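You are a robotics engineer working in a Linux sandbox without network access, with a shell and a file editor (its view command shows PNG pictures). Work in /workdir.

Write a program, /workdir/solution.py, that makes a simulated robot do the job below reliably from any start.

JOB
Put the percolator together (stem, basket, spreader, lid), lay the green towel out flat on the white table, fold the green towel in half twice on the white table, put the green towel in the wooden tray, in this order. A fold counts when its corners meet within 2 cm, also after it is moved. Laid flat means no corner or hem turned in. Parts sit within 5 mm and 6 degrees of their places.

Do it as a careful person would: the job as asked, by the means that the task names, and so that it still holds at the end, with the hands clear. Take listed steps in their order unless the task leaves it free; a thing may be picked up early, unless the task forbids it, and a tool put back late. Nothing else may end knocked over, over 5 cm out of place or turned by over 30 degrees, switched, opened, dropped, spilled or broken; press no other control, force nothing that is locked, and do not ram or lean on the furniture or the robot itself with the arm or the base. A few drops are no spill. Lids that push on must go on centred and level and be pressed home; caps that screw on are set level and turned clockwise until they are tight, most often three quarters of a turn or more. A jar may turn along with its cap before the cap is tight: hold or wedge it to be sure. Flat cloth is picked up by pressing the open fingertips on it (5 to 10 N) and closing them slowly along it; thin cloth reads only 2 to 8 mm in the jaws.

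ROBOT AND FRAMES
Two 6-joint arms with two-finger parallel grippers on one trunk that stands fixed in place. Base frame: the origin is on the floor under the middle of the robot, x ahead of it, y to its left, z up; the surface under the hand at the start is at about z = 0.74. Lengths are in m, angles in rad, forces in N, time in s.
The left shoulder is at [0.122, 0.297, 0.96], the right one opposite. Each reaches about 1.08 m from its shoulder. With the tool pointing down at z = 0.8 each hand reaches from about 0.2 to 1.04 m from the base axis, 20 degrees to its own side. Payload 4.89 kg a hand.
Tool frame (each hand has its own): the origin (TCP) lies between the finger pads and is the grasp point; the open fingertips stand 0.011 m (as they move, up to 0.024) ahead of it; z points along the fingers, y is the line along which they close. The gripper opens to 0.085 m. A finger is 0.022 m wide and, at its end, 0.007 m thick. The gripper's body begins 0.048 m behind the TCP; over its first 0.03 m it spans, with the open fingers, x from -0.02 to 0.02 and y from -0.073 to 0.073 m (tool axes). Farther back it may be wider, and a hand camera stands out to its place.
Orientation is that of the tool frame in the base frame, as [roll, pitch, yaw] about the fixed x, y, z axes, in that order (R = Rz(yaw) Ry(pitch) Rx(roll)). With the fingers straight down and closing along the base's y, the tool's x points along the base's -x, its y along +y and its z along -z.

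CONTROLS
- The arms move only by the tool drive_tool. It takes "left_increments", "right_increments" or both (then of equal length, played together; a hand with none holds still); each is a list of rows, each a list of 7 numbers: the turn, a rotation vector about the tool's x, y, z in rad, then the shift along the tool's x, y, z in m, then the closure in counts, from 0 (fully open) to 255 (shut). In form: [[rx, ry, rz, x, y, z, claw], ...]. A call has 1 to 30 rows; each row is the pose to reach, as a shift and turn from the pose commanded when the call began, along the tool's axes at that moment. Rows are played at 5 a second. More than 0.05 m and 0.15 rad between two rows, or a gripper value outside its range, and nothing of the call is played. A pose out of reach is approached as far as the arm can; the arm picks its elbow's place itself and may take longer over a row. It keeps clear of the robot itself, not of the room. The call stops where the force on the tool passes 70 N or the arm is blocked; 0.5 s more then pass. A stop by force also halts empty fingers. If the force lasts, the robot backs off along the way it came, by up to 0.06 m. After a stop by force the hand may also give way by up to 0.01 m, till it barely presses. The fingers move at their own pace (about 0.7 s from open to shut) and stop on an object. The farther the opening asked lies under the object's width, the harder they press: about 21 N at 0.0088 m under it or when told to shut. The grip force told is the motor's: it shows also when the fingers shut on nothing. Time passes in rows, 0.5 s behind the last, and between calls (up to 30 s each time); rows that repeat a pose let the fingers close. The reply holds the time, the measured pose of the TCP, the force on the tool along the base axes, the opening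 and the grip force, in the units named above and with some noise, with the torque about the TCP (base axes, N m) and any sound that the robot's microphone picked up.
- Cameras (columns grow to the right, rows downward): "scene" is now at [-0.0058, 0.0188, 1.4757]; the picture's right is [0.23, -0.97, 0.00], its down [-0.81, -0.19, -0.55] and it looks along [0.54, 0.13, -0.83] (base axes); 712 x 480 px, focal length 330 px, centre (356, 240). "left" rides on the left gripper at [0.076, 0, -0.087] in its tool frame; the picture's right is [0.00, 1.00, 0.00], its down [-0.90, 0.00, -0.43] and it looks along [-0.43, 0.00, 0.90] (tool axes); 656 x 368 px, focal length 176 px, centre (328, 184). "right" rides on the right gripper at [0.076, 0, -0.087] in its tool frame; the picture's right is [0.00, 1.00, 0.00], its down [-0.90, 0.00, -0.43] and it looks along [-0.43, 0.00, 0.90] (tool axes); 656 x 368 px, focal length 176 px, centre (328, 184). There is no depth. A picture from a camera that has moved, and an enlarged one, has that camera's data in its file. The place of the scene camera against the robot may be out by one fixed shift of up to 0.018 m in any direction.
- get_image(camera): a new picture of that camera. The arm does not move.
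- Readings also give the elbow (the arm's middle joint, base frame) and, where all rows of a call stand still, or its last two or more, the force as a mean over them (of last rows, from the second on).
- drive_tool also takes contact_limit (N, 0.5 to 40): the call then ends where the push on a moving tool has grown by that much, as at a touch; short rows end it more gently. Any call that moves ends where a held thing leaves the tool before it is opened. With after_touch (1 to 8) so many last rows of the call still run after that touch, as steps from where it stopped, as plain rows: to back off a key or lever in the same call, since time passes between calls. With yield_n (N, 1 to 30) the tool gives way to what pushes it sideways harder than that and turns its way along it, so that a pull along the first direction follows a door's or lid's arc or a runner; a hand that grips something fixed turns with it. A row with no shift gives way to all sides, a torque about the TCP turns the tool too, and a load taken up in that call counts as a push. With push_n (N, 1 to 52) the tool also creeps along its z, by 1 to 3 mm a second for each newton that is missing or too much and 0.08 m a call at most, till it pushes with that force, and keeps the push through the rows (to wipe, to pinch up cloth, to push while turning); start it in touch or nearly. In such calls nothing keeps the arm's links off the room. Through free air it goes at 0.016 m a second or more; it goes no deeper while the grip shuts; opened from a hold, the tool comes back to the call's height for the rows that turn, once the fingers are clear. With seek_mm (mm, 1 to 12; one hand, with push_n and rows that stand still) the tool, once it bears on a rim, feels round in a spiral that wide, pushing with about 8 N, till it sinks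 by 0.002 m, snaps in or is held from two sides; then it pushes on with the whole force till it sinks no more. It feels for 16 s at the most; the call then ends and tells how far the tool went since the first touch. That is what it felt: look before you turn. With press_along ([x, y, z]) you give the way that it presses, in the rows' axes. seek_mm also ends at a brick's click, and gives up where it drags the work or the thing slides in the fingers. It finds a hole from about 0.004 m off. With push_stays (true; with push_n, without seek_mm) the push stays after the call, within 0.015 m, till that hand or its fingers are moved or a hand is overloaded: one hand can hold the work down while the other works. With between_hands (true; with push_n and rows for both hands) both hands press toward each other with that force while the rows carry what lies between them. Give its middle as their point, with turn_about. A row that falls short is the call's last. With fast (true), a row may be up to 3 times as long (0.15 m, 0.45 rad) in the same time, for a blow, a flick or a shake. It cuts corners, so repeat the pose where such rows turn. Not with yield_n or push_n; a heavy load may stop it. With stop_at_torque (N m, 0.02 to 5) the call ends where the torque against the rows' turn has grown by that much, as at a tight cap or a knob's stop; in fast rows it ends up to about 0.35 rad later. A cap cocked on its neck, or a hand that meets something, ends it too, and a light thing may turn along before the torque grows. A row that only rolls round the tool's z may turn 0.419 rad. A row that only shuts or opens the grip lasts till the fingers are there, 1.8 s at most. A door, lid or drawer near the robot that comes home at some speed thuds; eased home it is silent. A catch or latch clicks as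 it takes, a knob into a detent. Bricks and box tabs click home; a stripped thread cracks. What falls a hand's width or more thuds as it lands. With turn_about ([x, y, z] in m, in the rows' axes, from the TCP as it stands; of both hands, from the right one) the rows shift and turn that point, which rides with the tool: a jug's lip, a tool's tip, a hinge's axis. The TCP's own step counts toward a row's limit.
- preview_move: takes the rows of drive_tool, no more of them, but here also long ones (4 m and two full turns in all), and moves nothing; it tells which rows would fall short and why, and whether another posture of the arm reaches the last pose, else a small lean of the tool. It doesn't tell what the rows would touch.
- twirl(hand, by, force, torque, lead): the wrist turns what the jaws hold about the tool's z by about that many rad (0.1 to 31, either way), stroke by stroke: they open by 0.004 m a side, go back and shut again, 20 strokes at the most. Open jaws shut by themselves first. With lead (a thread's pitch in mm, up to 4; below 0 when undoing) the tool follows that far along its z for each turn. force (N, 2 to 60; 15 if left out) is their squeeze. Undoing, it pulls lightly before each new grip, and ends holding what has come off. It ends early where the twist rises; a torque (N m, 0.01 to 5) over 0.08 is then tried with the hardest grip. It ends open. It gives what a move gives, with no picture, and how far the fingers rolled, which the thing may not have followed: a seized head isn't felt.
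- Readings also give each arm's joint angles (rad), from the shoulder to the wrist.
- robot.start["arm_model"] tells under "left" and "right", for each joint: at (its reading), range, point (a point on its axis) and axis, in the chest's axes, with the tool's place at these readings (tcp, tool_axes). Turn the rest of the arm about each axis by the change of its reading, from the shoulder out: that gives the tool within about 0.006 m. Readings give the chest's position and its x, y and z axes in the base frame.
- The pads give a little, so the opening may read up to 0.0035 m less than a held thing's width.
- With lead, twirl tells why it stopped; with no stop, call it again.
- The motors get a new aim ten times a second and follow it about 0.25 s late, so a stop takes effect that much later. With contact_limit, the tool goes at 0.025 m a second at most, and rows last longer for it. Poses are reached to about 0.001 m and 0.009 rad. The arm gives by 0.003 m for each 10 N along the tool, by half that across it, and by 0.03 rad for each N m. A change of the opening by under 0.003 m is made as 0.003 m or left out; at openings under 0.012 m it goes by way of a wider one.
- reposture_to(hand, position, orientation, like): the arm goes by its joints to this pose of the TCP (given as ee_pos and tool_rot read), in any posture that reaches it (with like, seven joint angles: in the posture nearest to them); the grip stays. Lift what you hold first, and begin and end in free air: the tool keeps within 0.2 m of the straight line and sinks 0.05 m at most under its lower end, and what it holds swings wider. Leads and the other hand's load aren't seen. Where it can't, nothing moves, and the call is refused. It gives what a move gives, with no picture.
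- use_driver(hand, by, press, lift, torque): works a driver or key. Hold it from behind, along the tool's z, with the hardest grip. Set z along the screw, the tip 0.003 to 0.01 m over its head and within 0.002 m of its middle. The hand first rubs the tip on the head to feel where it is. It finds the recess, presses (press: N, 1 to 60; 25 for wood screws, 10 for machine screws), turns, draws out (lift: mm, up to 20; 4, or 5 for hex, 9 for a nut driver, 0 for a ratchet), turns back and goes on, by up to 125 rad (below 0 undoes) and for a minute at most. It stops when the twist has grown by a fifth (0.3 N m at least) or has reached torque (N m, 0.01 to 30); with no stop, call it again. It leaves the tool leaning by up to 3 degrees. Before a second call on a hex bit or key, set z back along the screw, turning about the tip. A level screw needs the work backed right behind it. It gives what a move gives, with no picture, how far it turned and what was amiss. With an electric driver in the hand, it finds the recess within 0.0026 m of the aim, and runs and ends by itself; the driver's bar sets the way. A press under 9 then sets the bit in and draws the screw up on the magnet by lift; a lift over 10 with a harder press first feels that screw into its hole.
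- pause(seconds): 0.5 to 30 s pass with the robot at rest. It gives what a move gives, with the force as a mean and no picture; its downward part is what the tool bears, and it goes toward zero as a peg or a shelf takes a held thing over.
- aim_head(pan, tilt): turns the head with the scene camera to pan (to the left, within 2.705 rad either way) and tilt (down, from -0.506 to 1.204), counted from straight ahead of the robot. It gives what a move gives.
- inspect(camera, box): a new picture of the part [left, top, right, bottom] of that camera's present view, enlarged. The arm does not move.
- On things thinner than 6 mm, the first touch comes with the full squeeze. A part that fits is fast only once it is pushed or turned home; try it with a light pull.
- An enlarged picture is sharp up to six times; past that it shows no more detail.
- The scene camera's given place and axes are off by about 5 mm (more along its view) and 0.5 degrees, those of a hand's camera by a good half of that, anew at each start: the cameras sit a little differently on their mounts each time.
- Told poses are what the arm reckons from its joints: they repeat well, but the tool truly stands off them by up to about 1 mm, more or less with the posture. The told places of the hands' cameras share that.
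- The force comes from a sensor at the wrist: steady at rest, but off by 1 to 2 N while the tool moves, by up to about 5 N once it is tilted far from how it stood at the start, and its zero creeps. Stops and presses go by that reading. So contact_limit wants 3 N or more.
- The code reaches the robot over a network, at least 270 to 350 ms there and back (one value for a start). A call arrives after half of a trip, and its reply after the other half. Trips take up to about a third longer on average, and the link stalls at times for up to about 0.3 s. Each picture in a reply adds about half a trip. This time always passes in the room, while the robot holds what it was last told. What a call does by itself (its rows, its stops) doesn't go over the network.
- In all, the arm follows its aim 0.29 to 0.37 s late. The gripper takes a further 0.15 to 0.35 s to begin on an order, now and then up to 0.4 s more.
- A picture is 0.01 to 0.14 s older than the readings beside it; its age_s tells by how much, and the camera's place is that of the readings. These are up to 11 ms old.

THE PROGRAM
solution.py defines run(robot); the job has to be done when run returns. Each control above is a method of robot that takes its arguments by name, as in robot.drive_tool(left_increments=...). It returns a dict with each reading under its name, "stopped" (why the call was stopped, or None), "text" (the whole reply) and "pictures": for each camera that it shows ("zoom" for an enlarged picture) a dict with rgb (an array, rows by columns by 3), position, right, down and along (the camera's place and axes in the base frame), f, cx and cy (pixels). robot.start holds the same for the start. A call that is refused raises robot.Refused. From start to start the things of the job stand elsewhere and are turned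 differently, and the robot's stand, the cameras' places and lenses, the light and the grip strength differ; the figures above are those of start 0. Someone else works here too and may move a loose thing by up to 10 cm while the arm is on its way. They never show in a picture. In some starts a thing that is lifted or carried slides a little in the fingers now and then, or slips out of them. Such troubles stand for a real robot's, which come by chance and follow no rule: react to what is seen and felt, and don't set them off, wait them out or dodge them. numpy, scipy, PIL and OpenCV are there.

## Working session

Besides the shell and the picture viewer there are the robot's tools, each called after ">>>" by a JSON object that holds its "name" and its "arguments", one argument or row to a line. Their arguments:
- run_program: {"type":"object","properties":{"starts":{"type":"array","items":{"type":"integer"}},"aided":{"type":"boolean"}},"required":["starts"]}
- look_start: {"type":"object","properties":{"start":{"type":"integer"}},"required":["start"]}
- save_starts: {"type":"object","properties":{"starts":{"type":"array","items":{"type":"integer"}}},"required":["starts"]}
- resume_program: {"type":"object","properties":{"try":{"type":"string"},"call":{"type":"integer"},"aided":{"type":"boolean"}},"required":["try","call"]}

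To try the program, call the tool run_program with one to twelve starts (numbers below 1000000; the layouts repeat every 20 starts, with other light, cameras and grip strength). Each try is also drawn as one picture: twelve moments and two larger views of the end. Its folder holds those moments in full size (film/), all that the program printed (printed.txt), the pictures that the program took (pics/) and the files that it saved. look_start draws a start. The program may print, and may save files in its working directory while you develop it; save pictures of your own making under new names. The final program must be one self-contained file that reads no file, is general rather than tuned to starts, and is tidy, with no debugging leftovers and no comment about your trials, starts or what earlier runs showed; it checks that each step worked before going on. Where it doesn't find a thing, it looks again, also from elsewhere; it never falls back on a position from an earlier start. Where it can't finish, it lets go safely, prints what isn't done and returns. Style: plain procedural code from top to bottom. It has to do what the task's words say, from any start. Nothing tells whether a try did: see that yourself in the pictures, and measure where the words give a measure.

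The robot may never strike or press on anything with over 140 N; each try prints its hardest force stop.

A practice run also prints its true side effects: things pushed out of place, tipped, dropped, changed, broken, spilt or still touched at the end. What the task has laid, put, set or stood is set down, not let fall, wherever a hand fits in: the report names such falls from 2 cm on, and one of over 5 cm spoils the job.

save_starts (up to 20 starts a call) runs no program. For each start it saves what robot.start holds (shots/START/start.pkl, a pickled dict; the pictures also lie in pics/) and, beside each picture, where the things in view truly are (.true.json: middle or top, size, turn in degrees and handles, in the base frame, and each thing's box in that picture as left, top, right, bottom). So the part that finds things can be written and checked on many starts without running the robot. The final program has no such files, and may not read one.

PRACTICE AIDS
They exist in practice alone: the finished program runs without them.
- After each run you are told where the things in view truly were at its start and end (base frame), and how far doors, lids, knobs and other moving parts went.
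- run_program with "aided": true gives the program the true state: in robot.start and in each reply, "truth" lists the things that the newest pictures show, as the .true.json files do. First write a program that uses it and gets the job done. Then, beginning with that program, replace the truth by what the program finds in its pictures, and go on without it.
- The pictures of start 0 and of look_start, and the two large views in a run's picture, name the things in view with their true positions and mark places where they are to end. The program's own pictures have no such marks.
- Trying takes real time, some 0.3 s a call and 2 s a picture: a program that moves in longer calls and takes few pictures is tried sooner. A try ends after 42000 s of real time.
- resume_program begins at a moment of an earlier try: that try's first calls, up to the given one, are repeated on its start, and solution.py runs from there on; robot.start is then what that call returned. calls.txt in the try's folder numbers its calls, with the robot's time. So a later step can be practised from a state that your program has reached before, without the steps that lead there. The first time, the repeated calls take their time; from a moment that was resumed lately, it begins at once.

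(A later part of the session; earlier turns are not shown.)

>>> {"name": "run_program", "arguments": {
  "starts": [220,223,226,228,230,231,232,233,235,236,238,239],
  "aided": true
}}

```text
start 220: the program ran to its end; ended at 1599 s after 666 calls; force stops 0; side effects: none; picture: runs/105_start220/film.png
truly, at the start (base frame, m): pump stem middle [0.611, 0.65, 0.811], turned 152.0 degrees; coffee basket middle [0.445, 0.648, 0.769], turned 88.0 degrees; spreader disc middle [0.333, 0.6, 0.757], turned -102.0 degrees; percolator lid middle [0.339, 0.403, 0.765], turned -118.0 degrees; green towel middle [0.541, 0.255, 0.757], its own corners [[0.518, 0.381, 0.741], [0.453, 0.284, 0.741], [0.621, 0.194, 0.741], [0.587, 0.373, 0.741]], 31% lying open; white table top [0.675, 0.145, 0.74], turned -90.0 degrees; linen tray top [0.554, -0.25, 0.745], turned -73.0 degrees; percolator pot middle [0.546, 0.485, 0.814], turned -90.0 degrees; draining board middle [0.475, 0.545, 0.744], turned -90.0 degrees
truly, at the end (base frame, m): pump stem middle [0.536, 0.483, 0.815], turned 165.0 degrees; coffee basket middle [0.537, 0.483, 0.833], turned 87.0 degrees; spreader disc middle [0.537, 0.483, 0.861], turned -92.0 degrees; percolator lid middle [0.535, 0.484, 0.89], turned -118.0 degrees; green towel middle [0.559, -0.253, 0.75], its own corners [[0.435, -0.221, 0.746], [0.435, -0.218, 0.747], [0.436, -0.215, 0.749], [0.44, -0.225, 0.762]], 25% lying open; white table top [0.675, 0.145, 0.74], turned -90.0 degrees; linen tray top [0.554, -0.25, 0.745], turned -73.0 degrees; percolator pot middle [0.545, 0.484, 0.814], turned -90.0 degrees; draining board middle [0.475, 0.545, 0.744], turned -90.0 degrees; wooden tray middle [0.554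, -0.25, 0.754], turned -73.0 degrees
The job is done.

start 223: the program ran to its end; ended at 883 s after 388 calls; force stops 0; side effects: none; picture: runs/105_start223/film.png
truly, at the start (base frame, m): pump stem middle [0.713, 0.704, 0.811], turned 17.0 degrees; coffee basket middle [0.579, 0.681, 0.769], turned -165.0 degrees; spreader disc middle [0.425, 0.707, 0.757], turned 50.0 degrees; percolator lid middle [0.468, 0.497, 0.767], turned 98.0 degrees; green towel middle [0.641, 0.305, 0.757], its own corners [[0.618, 0.431, 0.741], [0.553, 0.334, 0.741], [0.721, 0.244, 0.741], [0.687, 0.423, 0.741]], 31% lying open; white table top [0.775, 0.195, 0.74], turned -90.0 degrees; linen tray top [0.643, -0.222, 0.745], turned -116.0 degrees; percolator pot middle [0.646, 0.535, 0.814], turned -90.0 degrees; draining board middle [0.575, 0.595, 0.744], turned -90.0 degrees
truly, at the end (base frame, m): pump stem middle [0.636, 0.533, 0.815], turned 17.0 degrees; coffee basket middle [0.635, 0.534, 0.833], turned -167.0 degrees; spreader disc middle [0.636, 0.533, 0.861], turned 46.0 degrees; percolator lid middle [0.637, 0.534, 0.89], turned 98.0 degrees; green towel middle [0.652, -0.217, 0.749], its own corners [[0.586, -0.108, 0.755], [0.588, -0.105, 0.751], [0.585, -0.105, 0.748], [0.583, -0.107, 0.747]], 26% lying open; white table top [0.775, 0.195, 0.74], turned -90.0 degrees; linen tray top [0.643, -0.222, 0.745], turned -116.0 degrees; percolator pot middle [0.647, 0.535, 0.814], turned -90.0 degrees; draining board middle [0.575, 0.595, 0.744], turned -90.0 degrees; wooden tray middle [0.643, -0.222, 0.754], turned -116.0 degrees
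The job is done.

start 226: the program ran to its end; ended at 907 s after 388 calls; force stops 0; side effects: none; picture: runs/105_start226/film.png
truly, at the start (base frame, m): pump stem middle [0.697, 0.618, 0.811], turned -133.0 degrees; coffee basket middle [0.531, 0.682, 0.767], turned 149.0 degrees; spreader disc middle [0.409, 0.672, 0.757], turned -102.0 degrees; percolator lid middle [0.372, 0.437, 0.765], turned -134.0 degrees; green towel middle [0.591, 0.255, 0.757], its own corners [[0.568, 0.381, 0.741], [0.503, 0.284, 0.741], [0.671, 0.194, 0.741], [0.637, 0.373, 0.741]], 31% lying open; white table top [0.725, 0.145, 0.74], turned -90.0 degrees; linen tray top [0.528, -0.253, 0.745], turned -115.0 degrees; percolator pot middle [0.596, 0.485, 0.814], turned -90.0 degrees; draining board middle [0.525, 0.545, 0.744], turned -90.0 degrees; wooden tray middle [0.528, -0.253, 0.754], turned -115.0 degrees
truly, at the end (base frame, m): pump stem middle [0.584, 0.484, 0.815], turned -134.0 degrees; coffee basket middle [0.584, 0.484, 0.833], turned 149.0 degrees; spreader disc middle [0.583, 0.484, 0.861], turned -105.0 degrees; percolator lid middle [0.585, 0.485, 0.89], turned -134.0 degrees; green towel middle [0.539, -0.251, 0.749], its own corners [[0.466, -0.146, 0.756], [0.472, -0.141, 0.75], [0.468, -0.142, 0.749], [0.469, -0.144, 0.747]], 26% lying open; white table top [0.725, 0.145, 0.74], turned -90.0 degrees; linen tray top [0.528, -0.253, 0.745], turned -115.0 degrees; percolator pot middle [0.596, 0.485, 0.814], turned -90.0 degrees; draining board middle [0.525, 0.545, 0.744], turned -90.0 degrees; wooden tray middle [0.528, -0.253, 0.754], turned -115.0 degrees
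The job is done.

start 228: the program ran to its end; ended at 889 s after 370 calls; force stops 0; side effects: none; picture: runs/105_start228/film.png
truly, at the start (base frame, m): pump stem middle [0.787, 0.689, 0.811], turned 74.0 degrees; coffee basket middle [0.643, 0.685, 0.769], turned 94.0 degrees; spreader disc middle [0.496, 0.708, 0.757], turned -25.0 degrees; percolator lid middle [0.466, 0.507, 0.767], turned -52.0 degrees; green towel middle [0.691, 0.305, 0.757], its own corners [[0.668, 0.431, 0.741], [0.603, 0.334, 0.741], [0.771, 0.244, 0.741], [0.737, 0.423, 0.741]], 31% lying open; white table top [0.825, 0.195, 0.74], turned -90.0 degrees; linen tray top [0.609, -0.187, 0.745], turned -79.0 degrees; percolator pot middle [0.696, 0.535, 0.814], turned -90.0 degrees; draining board middle [0.625, 0.595, 0.744], turned -90.0 degrees
truly, at the end (base frame, m): pump stem middle [0.686, 0.534, 0.815], turned 81.0 degrees; coffee basket middle [0.686, 0.534, 0.833], turned 88.0 degrees; spreader disc middle [0.686, 0.534, 0.861], turned -29.0 degrees; percolator lid middle [0.684, 0.534, 0.89], turned -51.0 degrees; green towel middle [0.613, -0.195, 0.749], its own corners [[0.491, -0.155, 0.748], [0.491, -0.155, 0.75], [0.493, -0.149, 0.749], [0.491, -0.161, 0.756]], 26% lying open; white table top [0.825, 0.195, 0.74], turned -90.0 degrees; linen tray top [0.609, -0.187, 0.745], turned -79.0 degrees; percolator pot middle [0.696, 0.533, 0.814], turned -93.0 degrees; draining board middle [0.625, 0.595, 0.744], turned -90.0 degrees; wooden tray middle [0.609, -0.187, 0.754], turned -79.0 degrees
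The job is done.

start 230: the program ran to its end; ended at 1613 s after 665 calls; force stops 0; side effects: green towel is still touched; picture: runs/105_start230/film.png
truly, at the start (base frame, m): pump stem middle [0.718, 0.567, 0.811], turned -101.0 degrees; coffee basket middle [0.578, 0.563, 0.769], turned -90.0 degrees; spreader disc middle [0.438, 0.585, 0.757], turned 61.0 degrees; percolator lid middle [0.47, 0.433, 0.767], turned -90.0 degrees; green towel middle [0.641, 0.205, 0.757], its own corners [[0.618, 0.331, 0.741], [0.553, 0.234, 0.741], [0.721, 0.144, 0.741], [0.687, 0.323, 0.741]], 31% lying open; white table top [0.775, 0.095, 0.74], turned -90.0 degrees; linen tray top [0.68, -0.302, 0.745], turned -114.0 degrees; percolator pot middle [0.646, 0.435, 0.814], turned -90.0 degrees; draining board middle [0.575, 0.495, 0.744], turned -90.0 degrees
truly, at the end (base frame, m): pump stem middle [0.634, 0.434, 0.815], turned -102.0 degrees; coffee basket middle [0.634, 0.434, 0.833], turned -89.0 degrees; spreader disc middle [0.634, 0.434, 0.861], turned 60.0 degrees; percolator lid middle [0.635, 0.434, 0.89], turned -90.0 degrees; green towel middle [0.519, 0.098, 0.748], its own corners [[0.516, 0.311, 0.769], [0.673, 0.02, 0.741], [0.471, -0.138, 0.773], [0.649, 0.197, 0.752]], 52% lying open; white table top [0.775, 0.095, 0.74], turned -90.0 degrees; linen tray top [0.68, -0.302, 0.745], turned -114.0 degrees; wooden tray middle [0.68, -0.302, 0.754], turned -114.0 degrees; percolator pot middle [0.646, 0.435, 0.814], turned -90.0 degrees
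 time.time() - _T0 > LIMIT: raise TimeoutError('real time')
                                  ^^^^^^^^^^^^^^^^^^^^^^^^^^^^^^^
TimeoutError: real time

start 231: the program ran to its end; ended at 1805 s after 717 calls; force stops 0; side effects: green towel is still touched; picture: runs/105_start231/film.png
truly, at the start (base frame, m): pump stem middle [0.588, 0.564, 0.811], turned 146.0 degrees; coffee basket middle [0.442, 0.565, 0.769], turned -5.0 degrees; spreader disc middle [0.322, 0.584, 0.755], turned 170.0 degrees; percolator lid middle [0.329, 0.338, 0.767], turned 93.0 degrees; green towel middle [0.491, 0.155, 0.757], its own corners [[0.467, 0.282, 0.741], [0.403, 0.184, 0.741], [0.571, 0.094, 0.741], [0.537, 0.273, 0.741]], 31% lying open; white table top [0.625, 0.045, 0.74], turned -90.0 degrees; linen tray top [0.472, -0.373, 0.745], turned -104.0 degrees; percolator pot middle [0.495, 0.385, 0.814], turned -90.0 degrees; draining board middle [0.425, 0.445, 0.744], turned -90.0 degrees; wooden tray middle [0.472, -0.373, 0.754], turned -104.0 degrees
truly, at the end (base frame, m): pump stem middle [0.483, 0.385, 0.815], turned 145.0 degrees; coffee basket middle [0.483, 0.385, 0.833], turned -2.0 degrees; spreader disc middle [0.483, 0.385, 0.861], turned 169.0 degrees; percolator lid middle [0.484, 0.385, 0.89], turned 92.0 degrees; green towel middle [0.561, -0.037, 0.746], its own corners [[0.482, 0.063, 0.745], [0.498, 0.066, 0.743], [0.486, 0.066, 0.742], [0.485, 0.063, 0.741]], 24% lying open; white table top [0.625, 0.045, 0.74], turned -90.0 degrees; linen tray top [0.472, -0.373, 0.745], turned -104.0 degrees; wooden tray middle [0.472, -0.373, 0.754], turned -104.0 degrees
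 time.time() - _T0 > LIMIT: raise TimeoutError('real time')
                                  ^^^^^^^^^^^^^^^^^^^^^^^^^^^^^^^
TimeoutError: real time

start 232: the program ran to its end; ended at 1595 s after 652 calls; force stops 0; side effects: none; picture: runs/105_start232/film.png
truly, at the start (base frame, m): pump stem middle [0.611, 0.521, 0.811], turned 158.0 degrees; coffee basket middle [0.482, 0.582, 0.767], turned 79.0 degrees; spreader disc middle [0.314, 0.514, 0.757], turned -69.0 degrees; percolator lid middle [0.376, 0.305, 0.765], turned -97.0 degrees; green towel middle [0.541, 0.155, 0.757], its own corners [[0.518, 0.281, 0.741], [0.453, 0.184, 0.741], [0.621, 0.094, 0.741], [0.587, 0.273, 0.741]], 31% lying open; white table top [0.675, 0.045, 0.74], turned -90.0 degrees; linen tray top [0.484, -0.353, 0.745], turned -97.0 degrees; percolator pot middle [0.546, 0.385, 0.814], turned -90.0 degrees; wooden tray middle [0.484, -0.353, 0.754], turned -97.0 degrees; draining board middle [0.475, 0.445, 0.744], turned -90.0 degrees
truly, at the end (base frame, m): pump stem middle [0.537, 0.387, 0.815], turned 158.0 degrees; coffee basket middle [0.537, 0.386, 0.833], turned 80.0 degrees; spreader disc middle [0.536, 0.387, 0.861], turned -72.0 degrees; percolator lid middle [0.538, 0.387, 0.89], turned -95.0 degrees; green towel middle [0.765, -0.032, 0.742], its own corners [[0.534, -0.179, 0.742], [0.971, -0.165, 0.741], [0.992, 0.107, 0.741], [0.54, 0.112, 0.747]], 98% lying open; white table top [0.675, 0.045, 0.74], turned -90.0 degrees; linen tray top [0.484, -0.353, 0.745], turned -97.0 degrees; percolator pot middle [0.548, 0.388, 0.814], turned -90.0 degrees
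 time.time() - _T0 > LIMIT: raise TimeoutError('real time')
                                  ^^^^^^^^^^^^^^^^^^^^^^^^^^^^^^^
TimeoutError: real time

start 233: the program ran to its end; ended at 882 s after 372 calls; force stops 0; side effects: none; picture: runs/105_start233/film.png
truly, at the start (base frame, m): pump stem middle [0.712, 0.628, 0.81], turned -153.0 degrees; coffee basket middle [0.561, 0.667, 0.769], turned -105.0 degrees; spreader disc middle [0.359, 0.645, 0.757], turned 116.0 degrees; percolator lid middle [0.385, 0.451, 0.767], turned -161.0 degrees; green towel middle [0.591, 0.255, 0.757], its own corners [[0.567, 0.382, 0.741], [0.503, 0.284, 0.741], [0.671, 0.194, 0.741], [0.637, 0.373, 0.741]], 31% lying open; white table top [0.725, 0.145, 0.74], turned -90.0 degrees; linen tray top [0.586, -0.297, 0.745], turned -78.0 degrees; percolator pot middle [0.595, 0.485, 0.814], turned -90.0 degrees; draining board middle [0.525, 0.545, 0.744], turned -90.0 degrees; wooden tray middle [0.586, -0.297, 0.754], turned -78.0 degrees
truly, at the end (base frame, m): pump stem middle [0.585, 0.484, 0.815], turned -155.0 degrees; coffee basket middle [0.585, 0.484, 0.833], turned -105.0 degrees; spreader disc middle [0.584, 0.484, 0.861], turned 117.0 degrees; percolator lid middle [0.585, 0.485, 0.89], turned -161.0 degrees; green towel middle [0.592, -0.293, 0.749], its own corners [[0.47, -0.261, 0.756], [0.471, -0.248, 0.749], [0.467, -0.25, 0.747], [0.473, -0.248, 0.746]], 25% lying open; white table top [0.725, 0.145, 0.74], turned -90.0 degrees; linen tray top [0.586, -0.297, 0.745], turned -78.0 degrees; percolator pot middle [0.596, 0.485, 0.814], turned -90.0 degrees; draining board middle [0.525, 0.545, 0.744], turned -90.0 degrees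; wooden tray middle [0.586, -0.297, 0.754], turned -78.0 degrees
The job is done.

start 235: the program ran to its end; ended at 893 s after 386 calls; force stops 0; side effects: none; picture: runs/105_start235/film.png
truly, at the start (base frame, m): pump stem middle [0.644, 0.55, 0.811], turned -96.0 degrees; coffee basket middle [0.528, 0.513, 0.769], turned -90.0 degrees; spreader disc middle [0.414, 0.477, 0.757], turned -148.0 degrees; percolator lid middle [0.395, 0.308, 0.766], turned -20.0 degrees; green towel middle [0.591, 0.155, 0.757], its own corners [[0.568, 0.281, 0.741], [0.503, 0.184, 0.741], [0.671, 0.094, 0.741], [0.637, 0.273, 0.741]], 31% lying open; white table top [0.725, 0.045, 0.74], turned -90.0 degrees; linen tray top [0.596, -0.358, 0.745], turned -64.0 degrees; percolator pot middle [0.596, 0.385, 0.814], turned -90.0 degrees; draining board middle [0.525, 0.445, 0.744], turned -90.0 degrees; wooden tray middle [0.596, -0.358, 0.754], turned -64.0 degrees
truly, at the end (base frame, m): pump stem middle [0.585, 0.386, 0.815], turned -96.0 degrees; coffee basket middle [0.585, 0.387, 0.833], turned -90.0 degrees; spreader disc middle [0.585, 0.386, 0.861], turned -148.0 degrees; percolator lid middle [0.585, 0.385, 0.89], turned -20.0 degrees; green towel middle [0.598, -0.349, 0.749], its own corners [[0.47, -0.336, 0.751], [0.469, -0.328, 0.749], [0.469, -0.33, 0.748], [0.473, -0.329, 0.746]], 26% lying open; white table top [0.725, 0.045, 0.74], turned -90.0 degrees; linen tray top [0.596, -0.358, 0.745], turned -64.0 degrees; percolator pot middle [0.596, 0.385, 0.814], turned -90.0 degrees; draining board middle [0.525, 0.445, 0.744], turned -90.0 degrees; wooden tray middle [0.596, -0.358, 0.754], turned -64.0 degrees
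The job is done.

start 236: the program ran to its end; ended at 1350 s after 562 calls; force stops 0; side effects: none; picture: runs/105_start236/film.png
truly, at the start (base frame, m): pump stem middle [0.719, 0.608, 0.809], turned 80.0 degrees; coffee basket middle [0.535, 0.616, 0.769], turned -96.0 degrees; spreader disc middle [0.379, 0.624, 0.756], turned 160.0 degrees; percolator lid middle [0.416, 0.391, 0.767], turned -164.0 degrees; green towel middle [0.591, 0.205, 0.757], its own corners [[0.568, 0.331, 0.741], [0.503, 0.234, 0.741], [0.671, 0.144, 0.741], [0.637, 0.323, 0.741]], 31% lying open; white table top [0.725, 0.095, 0.74], turned -90.0 degrees; linen tray top [0.625, -0.33, 0.745], turned -101.0 degrees; percolator pot middle [0.596, 0.435, 0.814], turned -90.0 degrees; draining board middle [0.525, 0.495, 0.744], turned -90.0 degrees
truly, at the end (base frame, m): pump stem middle [0.584, 0.436, 0.815], turned 83.0 degrees; coffee basket middle [0.584, 0.437, 0.833], turned -71.0 degrees; spreader disc middle [0.584, 0.437, 0.861], turned 179.0 degrees; percolator lid middle [0.586, 0.435, 0.89], turned -164.0 degrees; green towel middle [0.632, -0.334, 0.749], its own corners [[0.536, -0.245, 0.749], [0.535, -0.256, 0.76], [0.537, -0.247, 0.746], [0.537, -0.246, 0.748]], 25% lying open; white table top [0.725, 0.095, 0.74], turned -90.0 degrees; linen tray top [0.625, -0.33, 0.745], turned -101.0 degrees; percolator pot middle [0.596, 0.435, 0.814], turned -90.0 degrees; draining board middle [0.525, 0.495, 0.744], turned -90.0 degrees; wooden tray middle [0.625, -0.33, 0.754], turned -101.0 degrees
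The job is done.

start 238: the program ran to its end; ended at 864 s after 364 calls; force stops 0; side effects: none; picture: runs/105_start238/film.png
truly, at the start (base frame, m): pump stem middle [0.687, 0.534, 0.809], turned 48.0 degrees; coffee basket middle [0.543, 0.45, 0.769], turned 179.0 degrees; spreader disc middle [0.424, 0.511, 0.757], turned -7.0 degrees; percolator lid middle [0.395, 0.353, 0.767], turned 2.0 degrees; green towel middle [0.591, 0.105, 0.757], its own corners [[0.568, 0.231, 0.741], [0.503, 0.134, 0.741], [0.671, 0.044, 0.741], [0.637, 0.223, 0.741]], 31% lying open; white table top [0.725, -0.005, 0.74], turned -90.0 degrees; linen tray top [0.627, -0.396, 0.745], turned -75.0 degrees; percolator pot middle [0.596, 0.335, 0.814], turned -90.0 degrees; draining board middle [0.525, 0.395, 0.744], turned -90.0 degrees; wooden tray middle [0.627, -0.396, 0.754], turned -75.0 degrees
truly, at the end (base frame, m): pump stem middle [0.583, 0.334, 0.815], turned 48.0 degrees; coffee basket middle [0.582, 0.334, 0.833], turned 179.0 degrees; spreader disc middle [0.583, 0.334, 0.861], turned -1.0 degrees; percolator lid middle [0.584, 0.335, 0.89], turned 2.0 degrees; green towel middle [0.629, -0.393, 0.749], its own corners [[0.508, -0.363, 0.755], [0.506, -0.356, 0.748], [0.502, -0.361, 0.747], [0.504, -0.362, 0.746]], 26% lying open; white table top [0.725, -0.005, 0.74], turned -90.0 degrees; linen tray top [0.627, -0.396, 0.745], turned -75.0 degrees; percolator pot middle [0.596, 0.335, 0.814], turned -90.0 degrees; draining board middle [0.525, 0.395, 0.744], turned -90.0 degrees; wooden tray middle [0.627, -0.396, 0.754], turned -75.0 degrees
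The job is done.

start 239: the program ran to its end; ended at 444 s after 183 calls; force stops 0; side effects: none; picture: runs/105_start239/film.png
truly, at the start (base frame, m): pump stem middle [0.665, 0.479, 0.811], turned -14.0 degrees; coffee basket middle [0.476, 0.462, 0.769], turned 1.0 degrees; spreader disc middle [0.365, 0.465, 0.757], turned 89.0 degrees; percolator lid middle [0.369, 0.301, 0.766], turned -88.0 degrees; green towel middle [0.591, 0.105, 0.757], its own corners [[0.568, 0.231, 0.741], [0.503, 0.134, 0.741], [0.671, 0.044, 0.741], [0.637, 0.223, 0.741]], 31% lying open; white table top [0.725, -0.005, 0.74], turned -90.0 degrees; linen tray top [0.577, -0.395, 0.745], turned -102.0 degrees; percolator pot middle [0.596, 0.335, 0.814], turned -90.0 degrees; wooden tray middle [0.577, -0.395, 0.754], turned -102.0 degrees; draining board middle [0.525, 0.395, 0.744], turned -90.0 degrees
truly, at the end (base frame, m): pump stem middle [0.96, 0.409, 0.763], turned -32.0 degrees; coffee basket middle [0.476, 0.462, 0.769], turned 1.0 degrees; spreader disc middle [0.365, 0.465, 0.757], turned 89.0 degrees; percolator lid middle [0.369, 0.301, 0.766], turned -88.0 degrees; green towel middle [0.591, 0.105, 0.757], its own corners [[0.568, 0.231, 0.741], [0.503, 0.134, 0.741], [0.671, 0.044, 0.741], [0.637, 0.223, 0.741]], 31% lying open; white table top [0.725, -0.005, 0.74], turned -90.0 degrees; linen tray top [0.577, -0.395, 0.745], turned -102.0 degrees; percolator pot middle [0.595, 0.335, 0.814], turned -90.0 degrees; draining board middle [0.525, 0.395, 0.744], turned -90.0 degrees; wooden tray middle [0.577, -0.395, 0.754], turned -102.0 degrees
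Stopped, because the stem was not found standing on the table. Not done: put the percolator together, lay the towel flat, fold the towel twice, put the towel in the tray.
```

```bash
cd /workdir; cut -c1-220 runs/104_start200/log.txt; python3 dev/tails.py 105; python3 dev/errs.py 105; python3 dev/carry.py 105
```

```text
  6  777/1552   sheet c3: 5 z 1 b0.26 h0.17 s 8 | c2: 8 z 1 b0.00 h0.02 s 4 | c1: 2 z 1 b0.05 h0.64 s38 | c0:39 z23 b0.97 h0.92 s35 | 0.960 0.768
  6  777/1552 STATE #2 [[601,266,763],[983,277,741],[985,-16,741],[531,-6,741]] open 0.960 top 0.768 d01,02,03,12,13,23 (382 476 281 293 533 454)
  6  777/1553 rub 0.019 {'left': array([ 0.6204,  0.204 ,  0.7683, -1.5708,  0.    ,  0.    ]), 'right': array([0.7082, 0.1081, 0.7683, 1.5708, 0.    , 0.    ])}
  9  788/1562     press 5.400 (left 0.400 1.600 0.7652) (right -0.200 4.300 0.7652)
 10  790/1567     press 5.400 (left 0.400 4.900 0.7651) (right -0.200 4.300 0.7652)
 11  792/1571 pinned (-0.200 0.400 4.600) (-2.600 -2.300 11.700)
 12  794/1578 rubbed (2.300 -2.100 3.400) (-1.500 0.000 12.000) 0.765
 13  794/1580     peek01 rub [[592,278,767],[971,281,741],[979,-11,741],[531,12,741]] open 0.940 top 0.770 d01,02,03,12,13,23 (379 483 274 292 515 448)
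 14  796/1589 rubbed (4.100 -4.500 7.000) (-2.500 0.800 11.700) 0.765
 15  796/1591     peek02 rub [[587,279,763],[961,286,741],[975,-7,741],[528,22,741]] open 0.910 top 0.772 d01,02,03,12,13,23 (374 482 264 293 507 447)
 16  799/1599 rubbed (3.100 -4.300 6.900) (-2.400 0.900 10.800) 0.765
 17  799/1601     peek03 rub [[568,296,766],[960,287,741],[974,-6,741],[528,24,741]] open 0.910 top 0.768 d01,02,03,12,13,23 (392 506 276 293 505 447)
 22  808/1615   sheet c3: 5 z 1 b0.25 h0.15 s 8 | c2: 9 z 1 b0.00 h0.03 s 2 | c1: 2 z 1 b0.00 h0.09 s40 | c0:29 z27 b0.05 h0.82 s39 | 0.940 0.767
 22  808/1615 STATE #7 [[549,322,767],[944,300,741],[952,6,741],[500,42,741]] open 0.940 top 0.767 d01,02,03,12,13,23 (396 512 285 294 513 453)
 22  808/1615 rub 0.019 {'left': array([ 0.9011,  0.2357,  0.7683, -1.5708,  0.    ,  0.    ]), 'right': array([0.8732, 0.1406, 0.7651, 1.5708, 0.4281, 0.2952])}
 25  819/1625     press 5.300 (left 0.300 2.600 0.7652) (right -0.100 4.900 0.7667)
 26  821/1629     press 5.300 (left 0.300 5.200 0.7651) (right -0.100 5.000 0.7667)
 27  823/1633 pinned (-0.900 0.100 5.000) (-3.900 -2.400 9.200)
 28  825/1638 rubbed (-0.200 -5.500 5.300) (-1.600 0.500 9.200) 0.765
 29  825/1640     peek04 rub [[548,324,766],[943,313,741],[957,23,741],[502,40,741]] open 0.930 top 0.766 d01,02,03,12,13,23 (395 508 288 290 518 455)
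 30  827/1647 rubbed (-0.900 -4.800 6.100) (-1.300 0.900 8.700) 0.765
 31  827/1648     peek05 rub [[548,324,766],[947,318,741],[958,25,741],[502,40,741]] open 0.930 top 0.766 d01,02,03,12,13,23 (399 508 288 293 524 456)
 32  830/1655 rubbed (-1.500 -4.800 5.600) (-1.600 0.700 9.000) 0.765
 33  830/1657     peek06 rub [[548,324,766],[947,322,741],[958,27,741],[503,39,741]] open 0.930 top 0.766 d01,02,03,12,13,23 (399 506 289 295 526 455)
 38  839/1668   sheet c3: 5 z 1 b0.40 h0.23 s11 | c2: 9 z 1 b0.00 h0.02 s 8 | c1: 3 z 1 b0.01 h0.07 s41 | c0:12 z26 b0.12 h0.23 s 8 | 0.940 0.766
 38  839/1668 STATE #12 [[548,324,766],[954,299,741],[954,12,741],[503,39,741]] open 0.940 top 0.766 d01,02,03,12,13,23 (407 512 289 287 520 451)
 38  839/1668 rub 0.005 {'left': array([ 0.8783,  0.2719,  0.7683, -1.5708,  0.    ,  0.    ]), 'right': array([ 0.7075,  0.2477,  0.7681, -1.5708,  0.0905,  0.0933])}
 41  850/1678     press 5.800 (left 0.600 4.000 0.7653) (right 0.800 5.800 0.7660)
 42  852/1682 pinned (-0.200 -0.500 3.700) (-3.200 -2.200 11.900)
 43  853/1687 rubbed (-4.400 -1.200 5.500) (-0.100 -0.800 11.100) 0.765
 44  853/1689     peek07 rub [[550,335,759],[975,285,741],[957,17,741],[504,45,741]] open 0.930 top 0.759 d01,02,03,12,13,23 (428 516 294 268 528 453)
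 45  856/1697 rubbed (-5.000 -1.000 5.100) (0.300 -0.300 10.300) 0.765
 46  856/1698     peek08 rub [[551,336,759],[981,283,745],[959,17,741],[504,46,741]] open 0.930 top 0.759 d01,02,03,12,13,23 (433 518 294 266 532 455)
 47  858/1702 rubbed (-2.500 -0.800 2.200) (0.400 -0.100 10.700) 0.765
 48  858/1703     peek09 rub [[549,336,756],[979,287,740],[959,16,741],[505,47,741]] open 0.930 top 0.759 d01,02,03,12,13,23 (433 520 292 271 531 455)
 53  867/1713   sheet c3: 5 z 1 b0.28 h0.16 s 7 | c2: 9 z 1 b0.00 h0.02 s 5 | c1: 2 z 1 b0.03 h0.23 s43 | c0: 8 z15 b0.02 h0.20 s 3 | 0.940 0.758
 53  867/1713 STATE #17 [[548,336,755],[957,307,741],[959,16,741],[505,47,741]] open 0.940 top 0.758 d01,02,03,12,13,23 (410 521 292 291 521 455)
 53  867/1713 real time 1713
105_start232 3210 len R 444 L 452 far 287 near 292 tails R  22  -3 L  26   5 down R -24  18 z34 L -34 -23 z41 half R  -7  16 L   0 -17
105_start228 0123 len R 453 L 455 far 292 near 294 tails R  21   0 L  29   6 down R -24  -3 z37 L -24  -1 z45 half R  -2  -2 L  -3   4
105_start223 3210 len R 452 L 456 far 293 near 295 tails R  23  -6 L  32   0 down R -26   4 z33 L -22  -4 z38 half R  -1   4 L  -3  -1
105_start231 3210 len R 440 L 455 far 288 near 290 tails R  26  -5 L  26   3 down R -14   2 z35 L -38  -2 z35 half R   0   3 L  -9  -2
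105_start236 2301 len R 455 L 455 far 295 near 293 tails R  25  -3 L  30   1 down R -18  -2 z35 L -15  -1 z39 half R   1  -3 L   2  -1
105_start220 0123 len R 454 L 453 far 290 near 292 tails R  27  -2 L  29   6 down R -28   2 z36 L -27   0 z43 half R   1   0 L   1   1
105_start231 2301 len R 449 L 455 far 296 near 293 tails R  23  -1 L  31   2 down R -20  -8 z37 L -14   1 z46 half R   1  -7 L   2   5
105_start226 3210 len R 449 L 455 far 292 near 294 tails R  28   2 L  25   6 down R -22   3 z38 L -22  -7 z47 half R   2   3 L   0  -2
105_start238 3210 len R 452 L 454 far 294 near 296 tails R   9   1 L  45   6 down R -19  -2 z40 L -27   2 z36 half R   4   0 L  -3   3
105_start235 3210 len R 449 L 453 far 292 near 295 tails R   7   0 L  46   6 down R -20  -5 z39 L -27   4 z37 half R   6  -2 L  -6   6
105_start233 3210 len R 450 L 453 far 292 near 296 tails R  25   1 L  28   6 down R -23  -3 z42 L -35   0 z40 half R   7  -2 L  -4   3
105_start230 3210 len R 453 L 451 far 293 near 292 tails R  24  -1 L  26  -5 down R -14   0 z34 L -12  -4 z41 half R   8  -1 L   0   1
105_start220 0123 half R   1   0 L   1   1 | NR,NL,FL along  -1  -3   0 across   2   5  -4 z [ 1.  3. 15.] max 15 ['-0.0053', '0.017', '0.0162']
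105_start223 3210 half R  -1   4 L  -3  -1 | NR,NL,FL along  -1  -5  -2 across   4   4   3 z [ 2.  5. 10.] max 10 ['-0.0051', '0.0147', '0.0156']
105_start226 3210 half R   2   3 L   0  -2 | NR,NL,FL along   3  -2   3 across   3   6   2 z [2. 2. 8.] max 8 ['-0.0081', '0.0154', '0.0181']
105_start228 0123 half R  -2  -2 L  -3   4 | NR,NL,FL along  -2  -7  -1 across  -2   4  -3 z [2. 0. 7.] max 11 ['-0.0063', '0.0213', '0.0177']
105_start230 3210 half R   8  -1 L   0   1 | NR,NL,FL along   9   2   5 across  -2   0  -5 z [ 1. 12. 10.] max 13 ['-0.0101', '0.0168', '0.0162']
105_start231 2301 half R   1  -7 L   2   5 | NR,NL,FL along   1   1   5 across  -7   2 -10 z [ 2.  6. 10.] max 15 ['-0.015', '0.0144', '0.0254']
105_start231 3210 half R   0   3 L  -9  -2 | NR,NL,FL along   0 -10   5 across   3   7  -2 z [1. 2. 3.] max 17 ['-0.0076', '0.0233', '0.0179']
105_start233 3210 half R   7  -2 L  -4   3 | NR,NL,FL along   6   2   6 across  -3  -2 -11 z [ 0.  1. 10.] max 16 ['-0.011', '0.0058', '0.009']
105_start235 3210 half R   6  -2 L  -6   6 | NR,NL,FL along   6   4   9 across  -3   1  -7 z [0. 1. 4.] max 12 ['-0.0109', '0.0054', '0.0127']
105_start236 2301 half R   1  -3 L   2  -1 | NR,NL,FL along   2   2   5 across  -2   2  -8 z [ 1.  2. 14.] max 16 ['-0.004', '0.0112', '0.022']
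105_start238 3210 half R   4   0 L  -3   3 | NR,NL,FL along   4  -2   1 across   0   6   0 z [1. 2. 7.] max 8 ['-0.0069', '0.0213', '0.0244']
[ 2.4 -0.7 -2.1  1.5  2.6 -1.5  3.3 -0.7  3.2 -4.1] [3.1 3.  3.3 2.6 3.3 4.1 3.4 3.2 2.6 4.4]
105_start220 fold x [4 6 9 0] y [2 1 0 1] gaps 15 17 16 17 trace dy [-2 -3 -3 -2] carry dy [-1  0  0  0] 0.7692 ['031', '019', '041']
105_start223 fold x [3 5 4 0] y [2 0 4 4] gaps 10  8  8  8 trace dy [4 4 5 4] carry dy [ 1  0 -1  0] 0.7683 ['019', '019', '041']
105_start226 fold x [2 6 3 0] y [5 0 5 2] gaps  8  8  8  9 trace dy [5 5 5 5] carry dy [-1  0  0  1] 0.7694 ['057', '021', '044']
105_start228 fold x [3 1 8 0] y [6 4 0 5] gaps 11 14 14 14 trace dy [-4 -4 -4 -4] carry dy [-1  0  1  0] 0.769 ['029', '026', '035']
105_start233 fold x [ 0 10  8 12] y [5 2 6 0] gaps 16 16 16 16 trace dy [2 1 1 1] carry dy [-2  1  1 -1] 0.7697 ['068', '024', '041']
105_start235 fold x [0 8 4 7] y [9 4 6 0] gaps 12 10 11  9 trace dy [4 4 4 4] carry dy [0 0 2 0] 0.77 ['055', '052', '041']
105_start236 fold x [10  0  8  6] y [2 5 0 2] gaps 16 16 16 16 trace dy [-3 -3 -2 -2] carry dy [ 0 -1  0  2] 0.7689 ['068', '023', '044']
105_start238 fold x [0 6 0 0] y [3 0 6 2] gaps  8  8  9 10 trace dy [0 0 1 1] carry dy [0 0 1 0] 0.7693 ['024', '020', '044']
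```

```bash
cd /workdir && cut -c1-200 runs/105_start239/log.txt; cat src/c_stem.py
```

```text
  3    2/8 furniture (table 0.418 [ 0.7225 -0.0075] 0.000 err [-3. -2.]) (board 0.540 [0.5265 0.3945] 0.000 err ?) (tray 0.899 [ 0.5705 -0.3975] -0.209 err [-7. -3.])
  5    8/12   view [ 0.0021  0.0004 -0.0034  0.0045  0.0041 -0.0067] 1.000
  7   12/16   view [ 0.005   0.0051 -0.003   0.0026 -0.0027 -0.0064] 1.000
  9   16/19   view [ 0.003   0.0014 -0.0026  0.0048  0.0063 -0.0066] 0.875
 11   20/23   view [ 0.0068 -0.0016 -0.0026 -0.0044  0.0026 -0.0058] 1.000
 13   24/26   view [ 0.0094  0.0008 -0.004  -0.0084  0.0016 -0.0064] 1.000
 13   24/26 calibrated right [ 0.006   0.0019  0.      0.      0.     -0.0055 -0.0005  0.003  -0.0016 -0.0041  0.0041  0.0009] 0.217
 22   41/41   overview basket [0.4755 0.4615] 1.097
 22   41/41   overview spreader [0.3635 0.4635] 0.999
 22   41/41   overview pot [0.5855 0.3335] 0.993
 22   41/41   overview lid [0.3695 0.3015] 0.759
 22   41/41   overview stem [0.6655 0.4775] 0.710
 24   44/43   view [-0.0011 -0.0006  0.0023  0.0149  0.0064 -0.    ] 0.968
 26   49/47   view [0.0001 0.001  0.0023 0.0031 0.0066 0.    ] 0.995
 28   51/49   view [0.0006 0.0013 0.0021 0.0015 0.0018 0.    ] 0.984
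 30   55/53   view [-0.001   0.0024  0.0021 -0.0005 -0.0044 -0.    ] 0.957
 32   60/56   view [-0.0024  0.      0.0009  0.0027  0.0017  0.    ] 0.910
 34   62/58   view [-0.0031 -0.0006  0.0008  0.0124  0.004  -0.    ] 0.862
 34   62/59 calibrated left [-0.0005  0.001   0.      0.      0.     -0.0014 -0.0016 -0.0016  0.0015  0.0007  0.0044 -0.0013] 0.375
 34   62/64 furniture (table 0.444 [ 0.7275 -0.0075] 0.000 err [ 2. -2.]) (board 0.553 [0.5235 0.3945] 0.000 err [-2. -1.]) (tray 0.894 [ 0.5755 -0.3935] -0.209 err [-2.  2.])
 37   75/73   seen stem #18 [0.6653 0.4783 0.7497 0.0049 0.0023] 0.955 err [ 0.6 -0.6  0.7] tilt 0.3/0
 39   78/77   seen stem #19 [ 0.6647  0.4785  0.7492  0.0094 -0.0072] 0.966 err [ 0.3 -1.   0.2] tilt 0.7/0
 39   78/77   grip stem -1.571 0.220 0.220 0.037
 41   81/80   before the grip stem #20 [0.6655 0.4785 0.7494 0.     0.    ] 0.841 err [ 0.5 -0.5  0.4] tilt 0.0/0
 46   94/91   stopped: stopped in row 11 (left hand): the held thing left the tool; the commanded pose is now the measured one (0.016 0.005 (-1.100 0.500 0.600))
 51  102/97   seen pot #21 [0.5834 0.3336 0.7487 0.0129 0.0029] 0.941 err [-0.2 -1.2 -0.3] tilt 0.8/0
 53  105/100   seen pot #22 [ 0.5855  0.334   0.7486 -0.0043  0.0013] 0.920 err [ 0.8 -0.9 -0.4] tilt 0.3/0
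 55  108/102   seated stem #23 [0.5817 0.3359 0.7527 0.     0.    ] 0.153 err [ -95.3 -188.1   47.7] tilt 0.0/113
 55  108/102     offset [-0.0035  0.0017  0.    ] hub 0.286 pot [0.0001 0.0002] 0.899
 57  110/104   seated stem #24 [0.5886 0.3343 0.7527 0.     0.    ] 0.208 err [ -88.4 -189.7   47.7] tilt 0.0/113
 57  110/104     offset [0.0034 0.     0.    ] hub 0.214 pot [0.0002 0.0002] 0.979
 59  114/107   seen stem #25 [0.6733 0.4946 0.7528 0.0638 0.1858] 0.364 err [  0.2 -18.   46.6] tilt 11.1/113
 61  117/110   seen stem #26 [0.6663 0.4937 0.7511 0.0535 0.1802] 0.352 err [ -7.5 -19.3  45. ] tilt 10.6/113
 69  129/119   overview basket [0.4745 0.4615] 1.091
 69  129/119   overview spreader [0.3645 0.4655] 1.020
 69  129/119   overview lid [0.3705 0.3015] 0.746
 69  129/119   overview stem [0.6645 0.4855] 0.444
 71  133/122   seen stem #31 [0.6707 0.4939 0.747  0.1603 0.2662] 0.398 err [  3.1 -14.4  39.3] tilt 17.3/113
 73  136/125   seen stem #32 [ 0.6672  0.4877  0.7472 -0.0273 -0.2055] 0.307 err [-11.5 -48.8  40.9] tilt 11.7/113
 87  157/182   fallen? [0.6585 0.4645 0.749  0.0278 0.0856 1.2566] 0.676
 87  157/182   fallen? [ 0.7185  0.6045  0.74   -0.0094 -0.0895  4.6077] 0.612
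 87  157/182   fallen? [ 0.7035  0.5145  0.7475 -0.0895  0.0094  3.0369] 0.609
 89  190/199   fallen #40 [0.6576 0.4687 0.7943] [0.684  0.5418 0.76  ] 0.712
 91  192/201   fallen #41 [0.657  0.4686 0.7904] [0.6839 0.5423 0.7576] 0.803
 91  192/203   raise -1.919 -0.250 0.250 0.004 0.023 [ 0.8346  0.3396  0.77   -2.7391  0.2042  0.3572] [0.7635 0.3145 0.74  ]
 95  205/211     peek01 rod [[568,231,741],[503,134,741],[671,44,741],[637,223,741]] open 0.310 top 0.806 d01,02,03,12,13,23 (116 213 69 190 160 182)
 98  218/224   stopped: stopped in row 11 (left hand): the force on the tool changed by as much as was asked; the commanded pose now lies on the row's line, as far along as t (0.005 0.004 (-1.000 0.20
 99  218/224     peek02 down [[568,231,741],[503,134,741],[671,44,741],[637,223,741]] open 0.310 top 0.806 d01,02,03,12,13,23 (116 213 69 190 160 182)
116  247/280   fallen? [ 0.7585  0.3295  0.74   -0.0285 -0.0093  0.3142] 0.823
116  247/280   fallen? [ 0.6935  0.4295  0.749   0.0298 -0.0031  3.0369] 0.585
116  247/280   fallen? [ 0.6535  0.1945  0.74   -0.     -0.09    4.7124] 0.547
118  280/301   fallen #51 [0.7554 0.3318 0.782 ] [0.8328 0.354  0.7549] 0.742
120  282/303   fallen #52 [0.7557 0.3316 0.7824] [0.8331 0.3539 0.7552] 0.697
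120  282/304   raise -2.862 0.350 0.250 0.025 0.023 [ 0.7694  0.3184  0.8379 -1.7346  0.1789  1.2856] [0.7635 0.3145 0.74  ]
121  290/309   stopped: short left hand out of reach, approached as far as the arm can: row 20 (row 20: joint 3 at its end (1 is at the shoulder); short by 0.002 m and 0.07 r (0.174 0.562 (0.000 -0.50
125  303/319     peek03 rod [[568,231,741],[503,134,741],[671,44,741],[637,223,741]] open 0.310 top 0.806 d01,02,03,12,13,23 (116 213 69 190 160 182)
126  306/322   stopped: short left hand out of reach, approached as far as the arm can: row 11 (row 11: joint 3 at its end (1 is at the shoulder); short by 0.02 m and 0.0 rad (0.084 1.142 (-0.500 -0.5
128  309/325   stopped: short left hand out of reach, approached as far as the arm can: row 1 (row 1: joint 3 at its end (1 is at the shoulder); short by 0.008 m and 0.0 rad) (0.079 0.002 (-0.600 -0.8
129  311/326   stopped: short left hand out of reach, approached as far as the arm can: row 1 (row 1: joint 3 at its end (1 is at the shoulder); short by 0.026 m and 0.0 rad) (0.026 0.008 (-0.300 0.00
131  315/330   seen stem #54 [0.7444 0.3186 0.7467 0.0178 0.0577] 0.136 err [-146.5  -72.8   45.6] tilt 3.5/109
133  318/332   seen stem #55 [0.7422 0.3125 0.741  0.1638 0.0378] 0.170 err [-139.8  -80.2   39.2] tilt 9.5/109
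147  340/352   overview basket [0.4745 0.4615] 1.090
147  340/352   overview spreader [0.3645 0.4655] 0.999
147  340/352   overview lid [0.3685 0.3015] 0.765
147  340/352   overview stem [0.6585 0.4795] 0.379
149  347/357   seen stem #63 [ 0.6605  0.4758  0.7513 -0.0505 -0.032 ] 0.295 err [-234.6   78.8   50.2] tilt 3.4/109
151  350/360   seen stem #64 [ 0.6588  0.4762  0.7466 -0.0857 -0.1121] 0.227 err [-238.5   74.3   45. ] tilt 8.0/109
165  371/415   fallen? [ 0.8335  0.3845  0.74   -0.0298 -0.0031  0.1047] 0.717
165  371/415   fallen? [ 0.6935  0.4395  0.749  -0.09    0.      3.1416] 0.567
165  371/415   fallen? [ 0.6935  0.3295  0.749  -0.0895  0.0094  3.0369] 0.554
167  404/437   fallen #72 [0.8324 0.3846 0.7828] [0.9118 0.3972 0.7553] 0.773
169  407/439   fallen #73 [0.8323 0.3844 0.7828] [0.9117 0.397  0.7551] 0.735
169  407/440   raise 0.158 0.150 0 0.025 0.022 [0.7635 0.3358 0.8404 1.5708 0.     1.3015] [0.7635 0.3145 0.74  ]
170  411/443   stopped: short left hand out of reach, approached as far as the arm can: row 3 (row 3: joint 3 at its end (1 is at the shoulder); short by 0.012 m and 0.087 ra (0.171 0.071 (0.900 -0.20
174  424/453     peek04 rod [[568,231,741],[503,134,741],[671,44,741],[637,223,741]] open 0.310 top 0.806 d01,02,03,12,13,23 (116 213 69 190 160 182)
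175  428/457   stopped: short left hand out of reach, approached as far as the arm can: row 10 (row 10: joint 3 at its end (1 is at the shoulder); short by 0.008 m and 0.0 ra (0.153 1.267 (0.700 -0.30
177  431/459   stopped: short left hand out of reach, approached as far as the arm can: row 2 (row 2: joint 3 at its end (1 is at the shoulder); short by 0.011 m and 0.0 rad) (0.071 0.009 (0.500 0.100
178  433/461   stopped: short left hand out of reach, approached as far as the arm can: row 1 (row 1: joint 3 at its end (1 is at the shoulder); short by 0.025 m and 0.0 rad) (0.026 0.016 (0.500 -0.10
180  437/465   seen stem #75 [ 0.6621  0.4754  0.756  -0.0968 -0.1874] 0.273 err [-303.7   55.    53.7] tilt 11.9/109
182  440/468   seen stem #76 [ 0.6612  0.477   0.74   -0.0398 -0.2434] 0.261 err [-301.2   53.3   37.2] tilt 13.9/109
183  444/470 END (put the percolator together lay the towel flat fold the towel twice put the towel in the tray)
183  444/470 real time 471


# ---------------------------------------------------------------- a stem that has fallen over
# It lies on its foot's rim and its tip. The place of such a stem is under the middle of its foot, with the tip toward x.

FALLEN, FALLEN_FOOT = Rot.from_euler('y', 1.9).as_matrix(), 0.0427 * UP


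def fallen_stem(every=1):
    points, tangents = circles((0.0451, 0.001))
    rod = np.array([[0, y, z] for y in (-0.004, 0.004) for z in np.linspace(0.03, 0.12, 22)])
    return np.vstack([points, rod])[::every] @ FALLEN.T + FALLEN_FOOT, np.vstack([tangents, 0 * rod + UP])[::every] @ FALLEN.T


def off_parts(xy):
    return np.min([np.linalg.norm(xy - S[name][:2], axis=-1) for name in ('pot', *ORDER[1:])], 0)


def search_fallen_stem(pics):
    """The three places round the draining board that look most like the fallen stem in all these pictures."""
    spots = S['board']['at'] + np.mgrid[-0.2:0.46:0.005, -0.3:0.3:0.005].reshape(2, -1).T
    spots = spots[(off_parts(spots) > 0.05) & (inset(S['table'], spots) > 0.02)]
    spots = np.column_stack([spots, np.interp(inset(S['board'], spots), [-0.03, 0], [TABLE, BOARD])])
    turns = [np.array([0, 0, 0, *(dip * heading(a)), a]) for a in np.radians(np.arange(0, 360, 6)) for dip in (-0.03, 0.09)]
    views = [(pic, edges_of(pic)[1], open_view(pic, project(pic, spots + FALLEN_FOOT))) for pic in pics]
    scores, places = np.zeros((len(turns), len(spots))), []
    for k, turn in enumerate(turns):
        points, tangents = [part @ axes_at(turn).T for part in fallen_stem(4)]
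        support, total = 0, 0.5
        for pic, field, seen in views:
            uv, ahead = [project(pic, spots[:, None] + p) for p in (points, points + 1e-4 * tangents)]
            sight = spots + FALLEN_FOOT - pic['position']
            weight = (seen * np.abs(sight @ np.cross(tangents[0], tangents[5])) / np.linalg.norm(sight, axis=1))[:, None]
            support -= weight * (sample(field, uv) @ [1, 1j] * np.exp(-2j * np.angle((ahead - uv) @ [1, 1j]))).real
            total += weight
        scores[k] = np.tanh(4 * support / total).mean(1)
    for _ in range(3):
        k, i = np.unravel_index(scores.argmax(), scores.shape)
        places.append(shifted(turns[k], spots[i]))
        dbg('  fallen?', places[-1], scores.max())
        scores[:, np.linalg.norm(spots - spots[i], axis=1) < 0.04] = -1
    return places


def find_fallen_stem():
    """The middle of the fallen stem's foot and the point on its rod to take it by, once two close views agree; else None."""
    pics, seen = [], []
    for offset in ((-0.08, -0.1), (-0.05, 0.1), (0.07, 0.1), (0.2, 0.1), (0.32, 0.0), (0.18, -0.1), (0.1, -0.02)):
        travel('left', camera_over('left', S['board']['at'] + offset, 1.02, 0), 1.02)
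        pics.append(picture('left'))
    for guess in search_fallen_stem(pics):
        middle = guess[:3] + [*(0.05 * heading(guess[5])), 0.04]
        for k in (1, -1, 0):
            travel('left', camera_over('left', middle[:2] - 0.05 * heading(guess[5] + k), OVER_POT + 0.02, 0), OVER_POT)
            guesses = [shifted(guess, [0, 0, 0, 0, 0, a]) for a in (-0.08, 0, 0.08)]
            place, share = find_shape(fallen_stem(), picture('left', middle, 0.1), guesses, (0.01, 0), [0.01, 0.01, 0.002, 0.02, 0.02, 0.1])
            points = place[:3] + (FALLEN_FOOT + np.outer([0, 0.085], FALLEN[:, 2])) @ axes_at(place).T
            dbg('  fallen #%d' % S['n'], *points, share)
            if share > 0.45:
                for earlier in seen:
                    if apart(points[1], earlier[1]) < 0.008:
                        return (points + earlier) / 2
                seen.append(points)
    return None


def raise_stem():
    """Finds the fallen stem, takes it by its rod and stands it on a free spot. Where the hand has no room to lean,
    it first moves the stem. True if it was stood up."""
    def free(hand, q):
        return min(room(hand, q), off_pot(*body(hand, q), 0.06, 0.13), 0.025)
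    for _ in range(3):
        lying = find_fallen_stem()
        if lying is None:
            break
        foot, rod = lying
        way, A = unit((rod - foot)[:2]), Rot.from_euler('yz', [math.acos(unit(rod - foot)[2]), bearing(rod - foot)]).as_matrix()

        def grip_at(yaw, lean, aside):
            q = pose((0, 0), 0, yaw, aside * perp(way) - lean * way)
            return shifted(q, rod + (0.008 - SHUT) * axes(q)[:, 2])
        grips = [(wrap(bearing(way) + flip), lean, aside) for flip in (np.pi, 0) for lean in np.arange(-0.25, 0.6, 0.1) for aside in (0, -0.25, 0.25)]
        yaw, lean, aside = max(grips, key=lambda g: 60 * free('left', grip_at(*g)) + g[1] - abs(g[2]) - 0.45 * (heading(g[0]) @ way > 0))
        grip, stand = grip_at(yaw, lean, aside), lean > 0.1
        tilt, options = (max(0.25, 0.6 - lean) if stand else 1.9), []
        spots = S['board']['at'] + np.mgrid[0:0.31:0.02, -0.08:0.1:0.02].reshape(2, -1).T
        for spot in spots[(off_parts(spots) > 0.115) & (np.abs(inset(S['board'], spots)) > 0.045)]:
            for turn in np.arange(16) * np.pi / 8:
                B = Rot.from_euler('yz', [tilt, turn]).as_matrix()
                base = np.array([*spot, BOARD if inset(S['board'], spot) > 0 else TABLE])
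                q = pose_of(base + 0.045 * math.sin(tilt) * UP + B @ A.T @ (grip[:3] - foot), B @ A.T @ axes(grip), 0)
                later = pose(spot, 0.87, -QUARTER) if stand else pose(q[:2], q[2], wrap(turn + np.pi), -0.4 * heading(turn))
                path = [q, later] + [at_height(grip + t * (q - grip), 1.0) for t in (0.3, 0.6, 1)]
                options.append((min(off_parts(q[:2]) - 0.08, *(free('left', p) for p in path)) - 0.002 * abs(q[3] - grip[3]), q, base))
        worth, goal, base = max(options, key=lambda o: o[0], default=(-1, 0, 0))
        dbg('  raise', yaw, lean, aside, free('left', grip), worth, goal, base)
        if min(worth, free('left', grip)) < -0.012:
            break
        back = -axes(grip)[:, 2]
        travel('left', shifted(grip, 0.04 * back), 0.98, width=0.035, step=0.03)
        move({'left': grip}, step=0.005, contact_limit=5)
        set_jaws('left', 0)
        dbg_snap('left', 'rod')
        if holds('stem') and travel('left', shifted(goal, 0.03 * UP), 1.0, step=0.02, turn=0.1):
            move({'left': shifted(goal, -0.003 * UP)}, step=0.003, contact_limit=3)
            dbg_snap('left', 'down')
            S['stem'] = np.array([*base, 0, 0, 0])
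        set_jaws('left', 0.03)
        move({'left': shifted(here('left'), -0.08 * axes(here('left'))[:, 2])}, step=0.01)
        move({'left': at_height(here('left'), 1.0)}, width=0.085)
        if stand:
            return True
    return False
```

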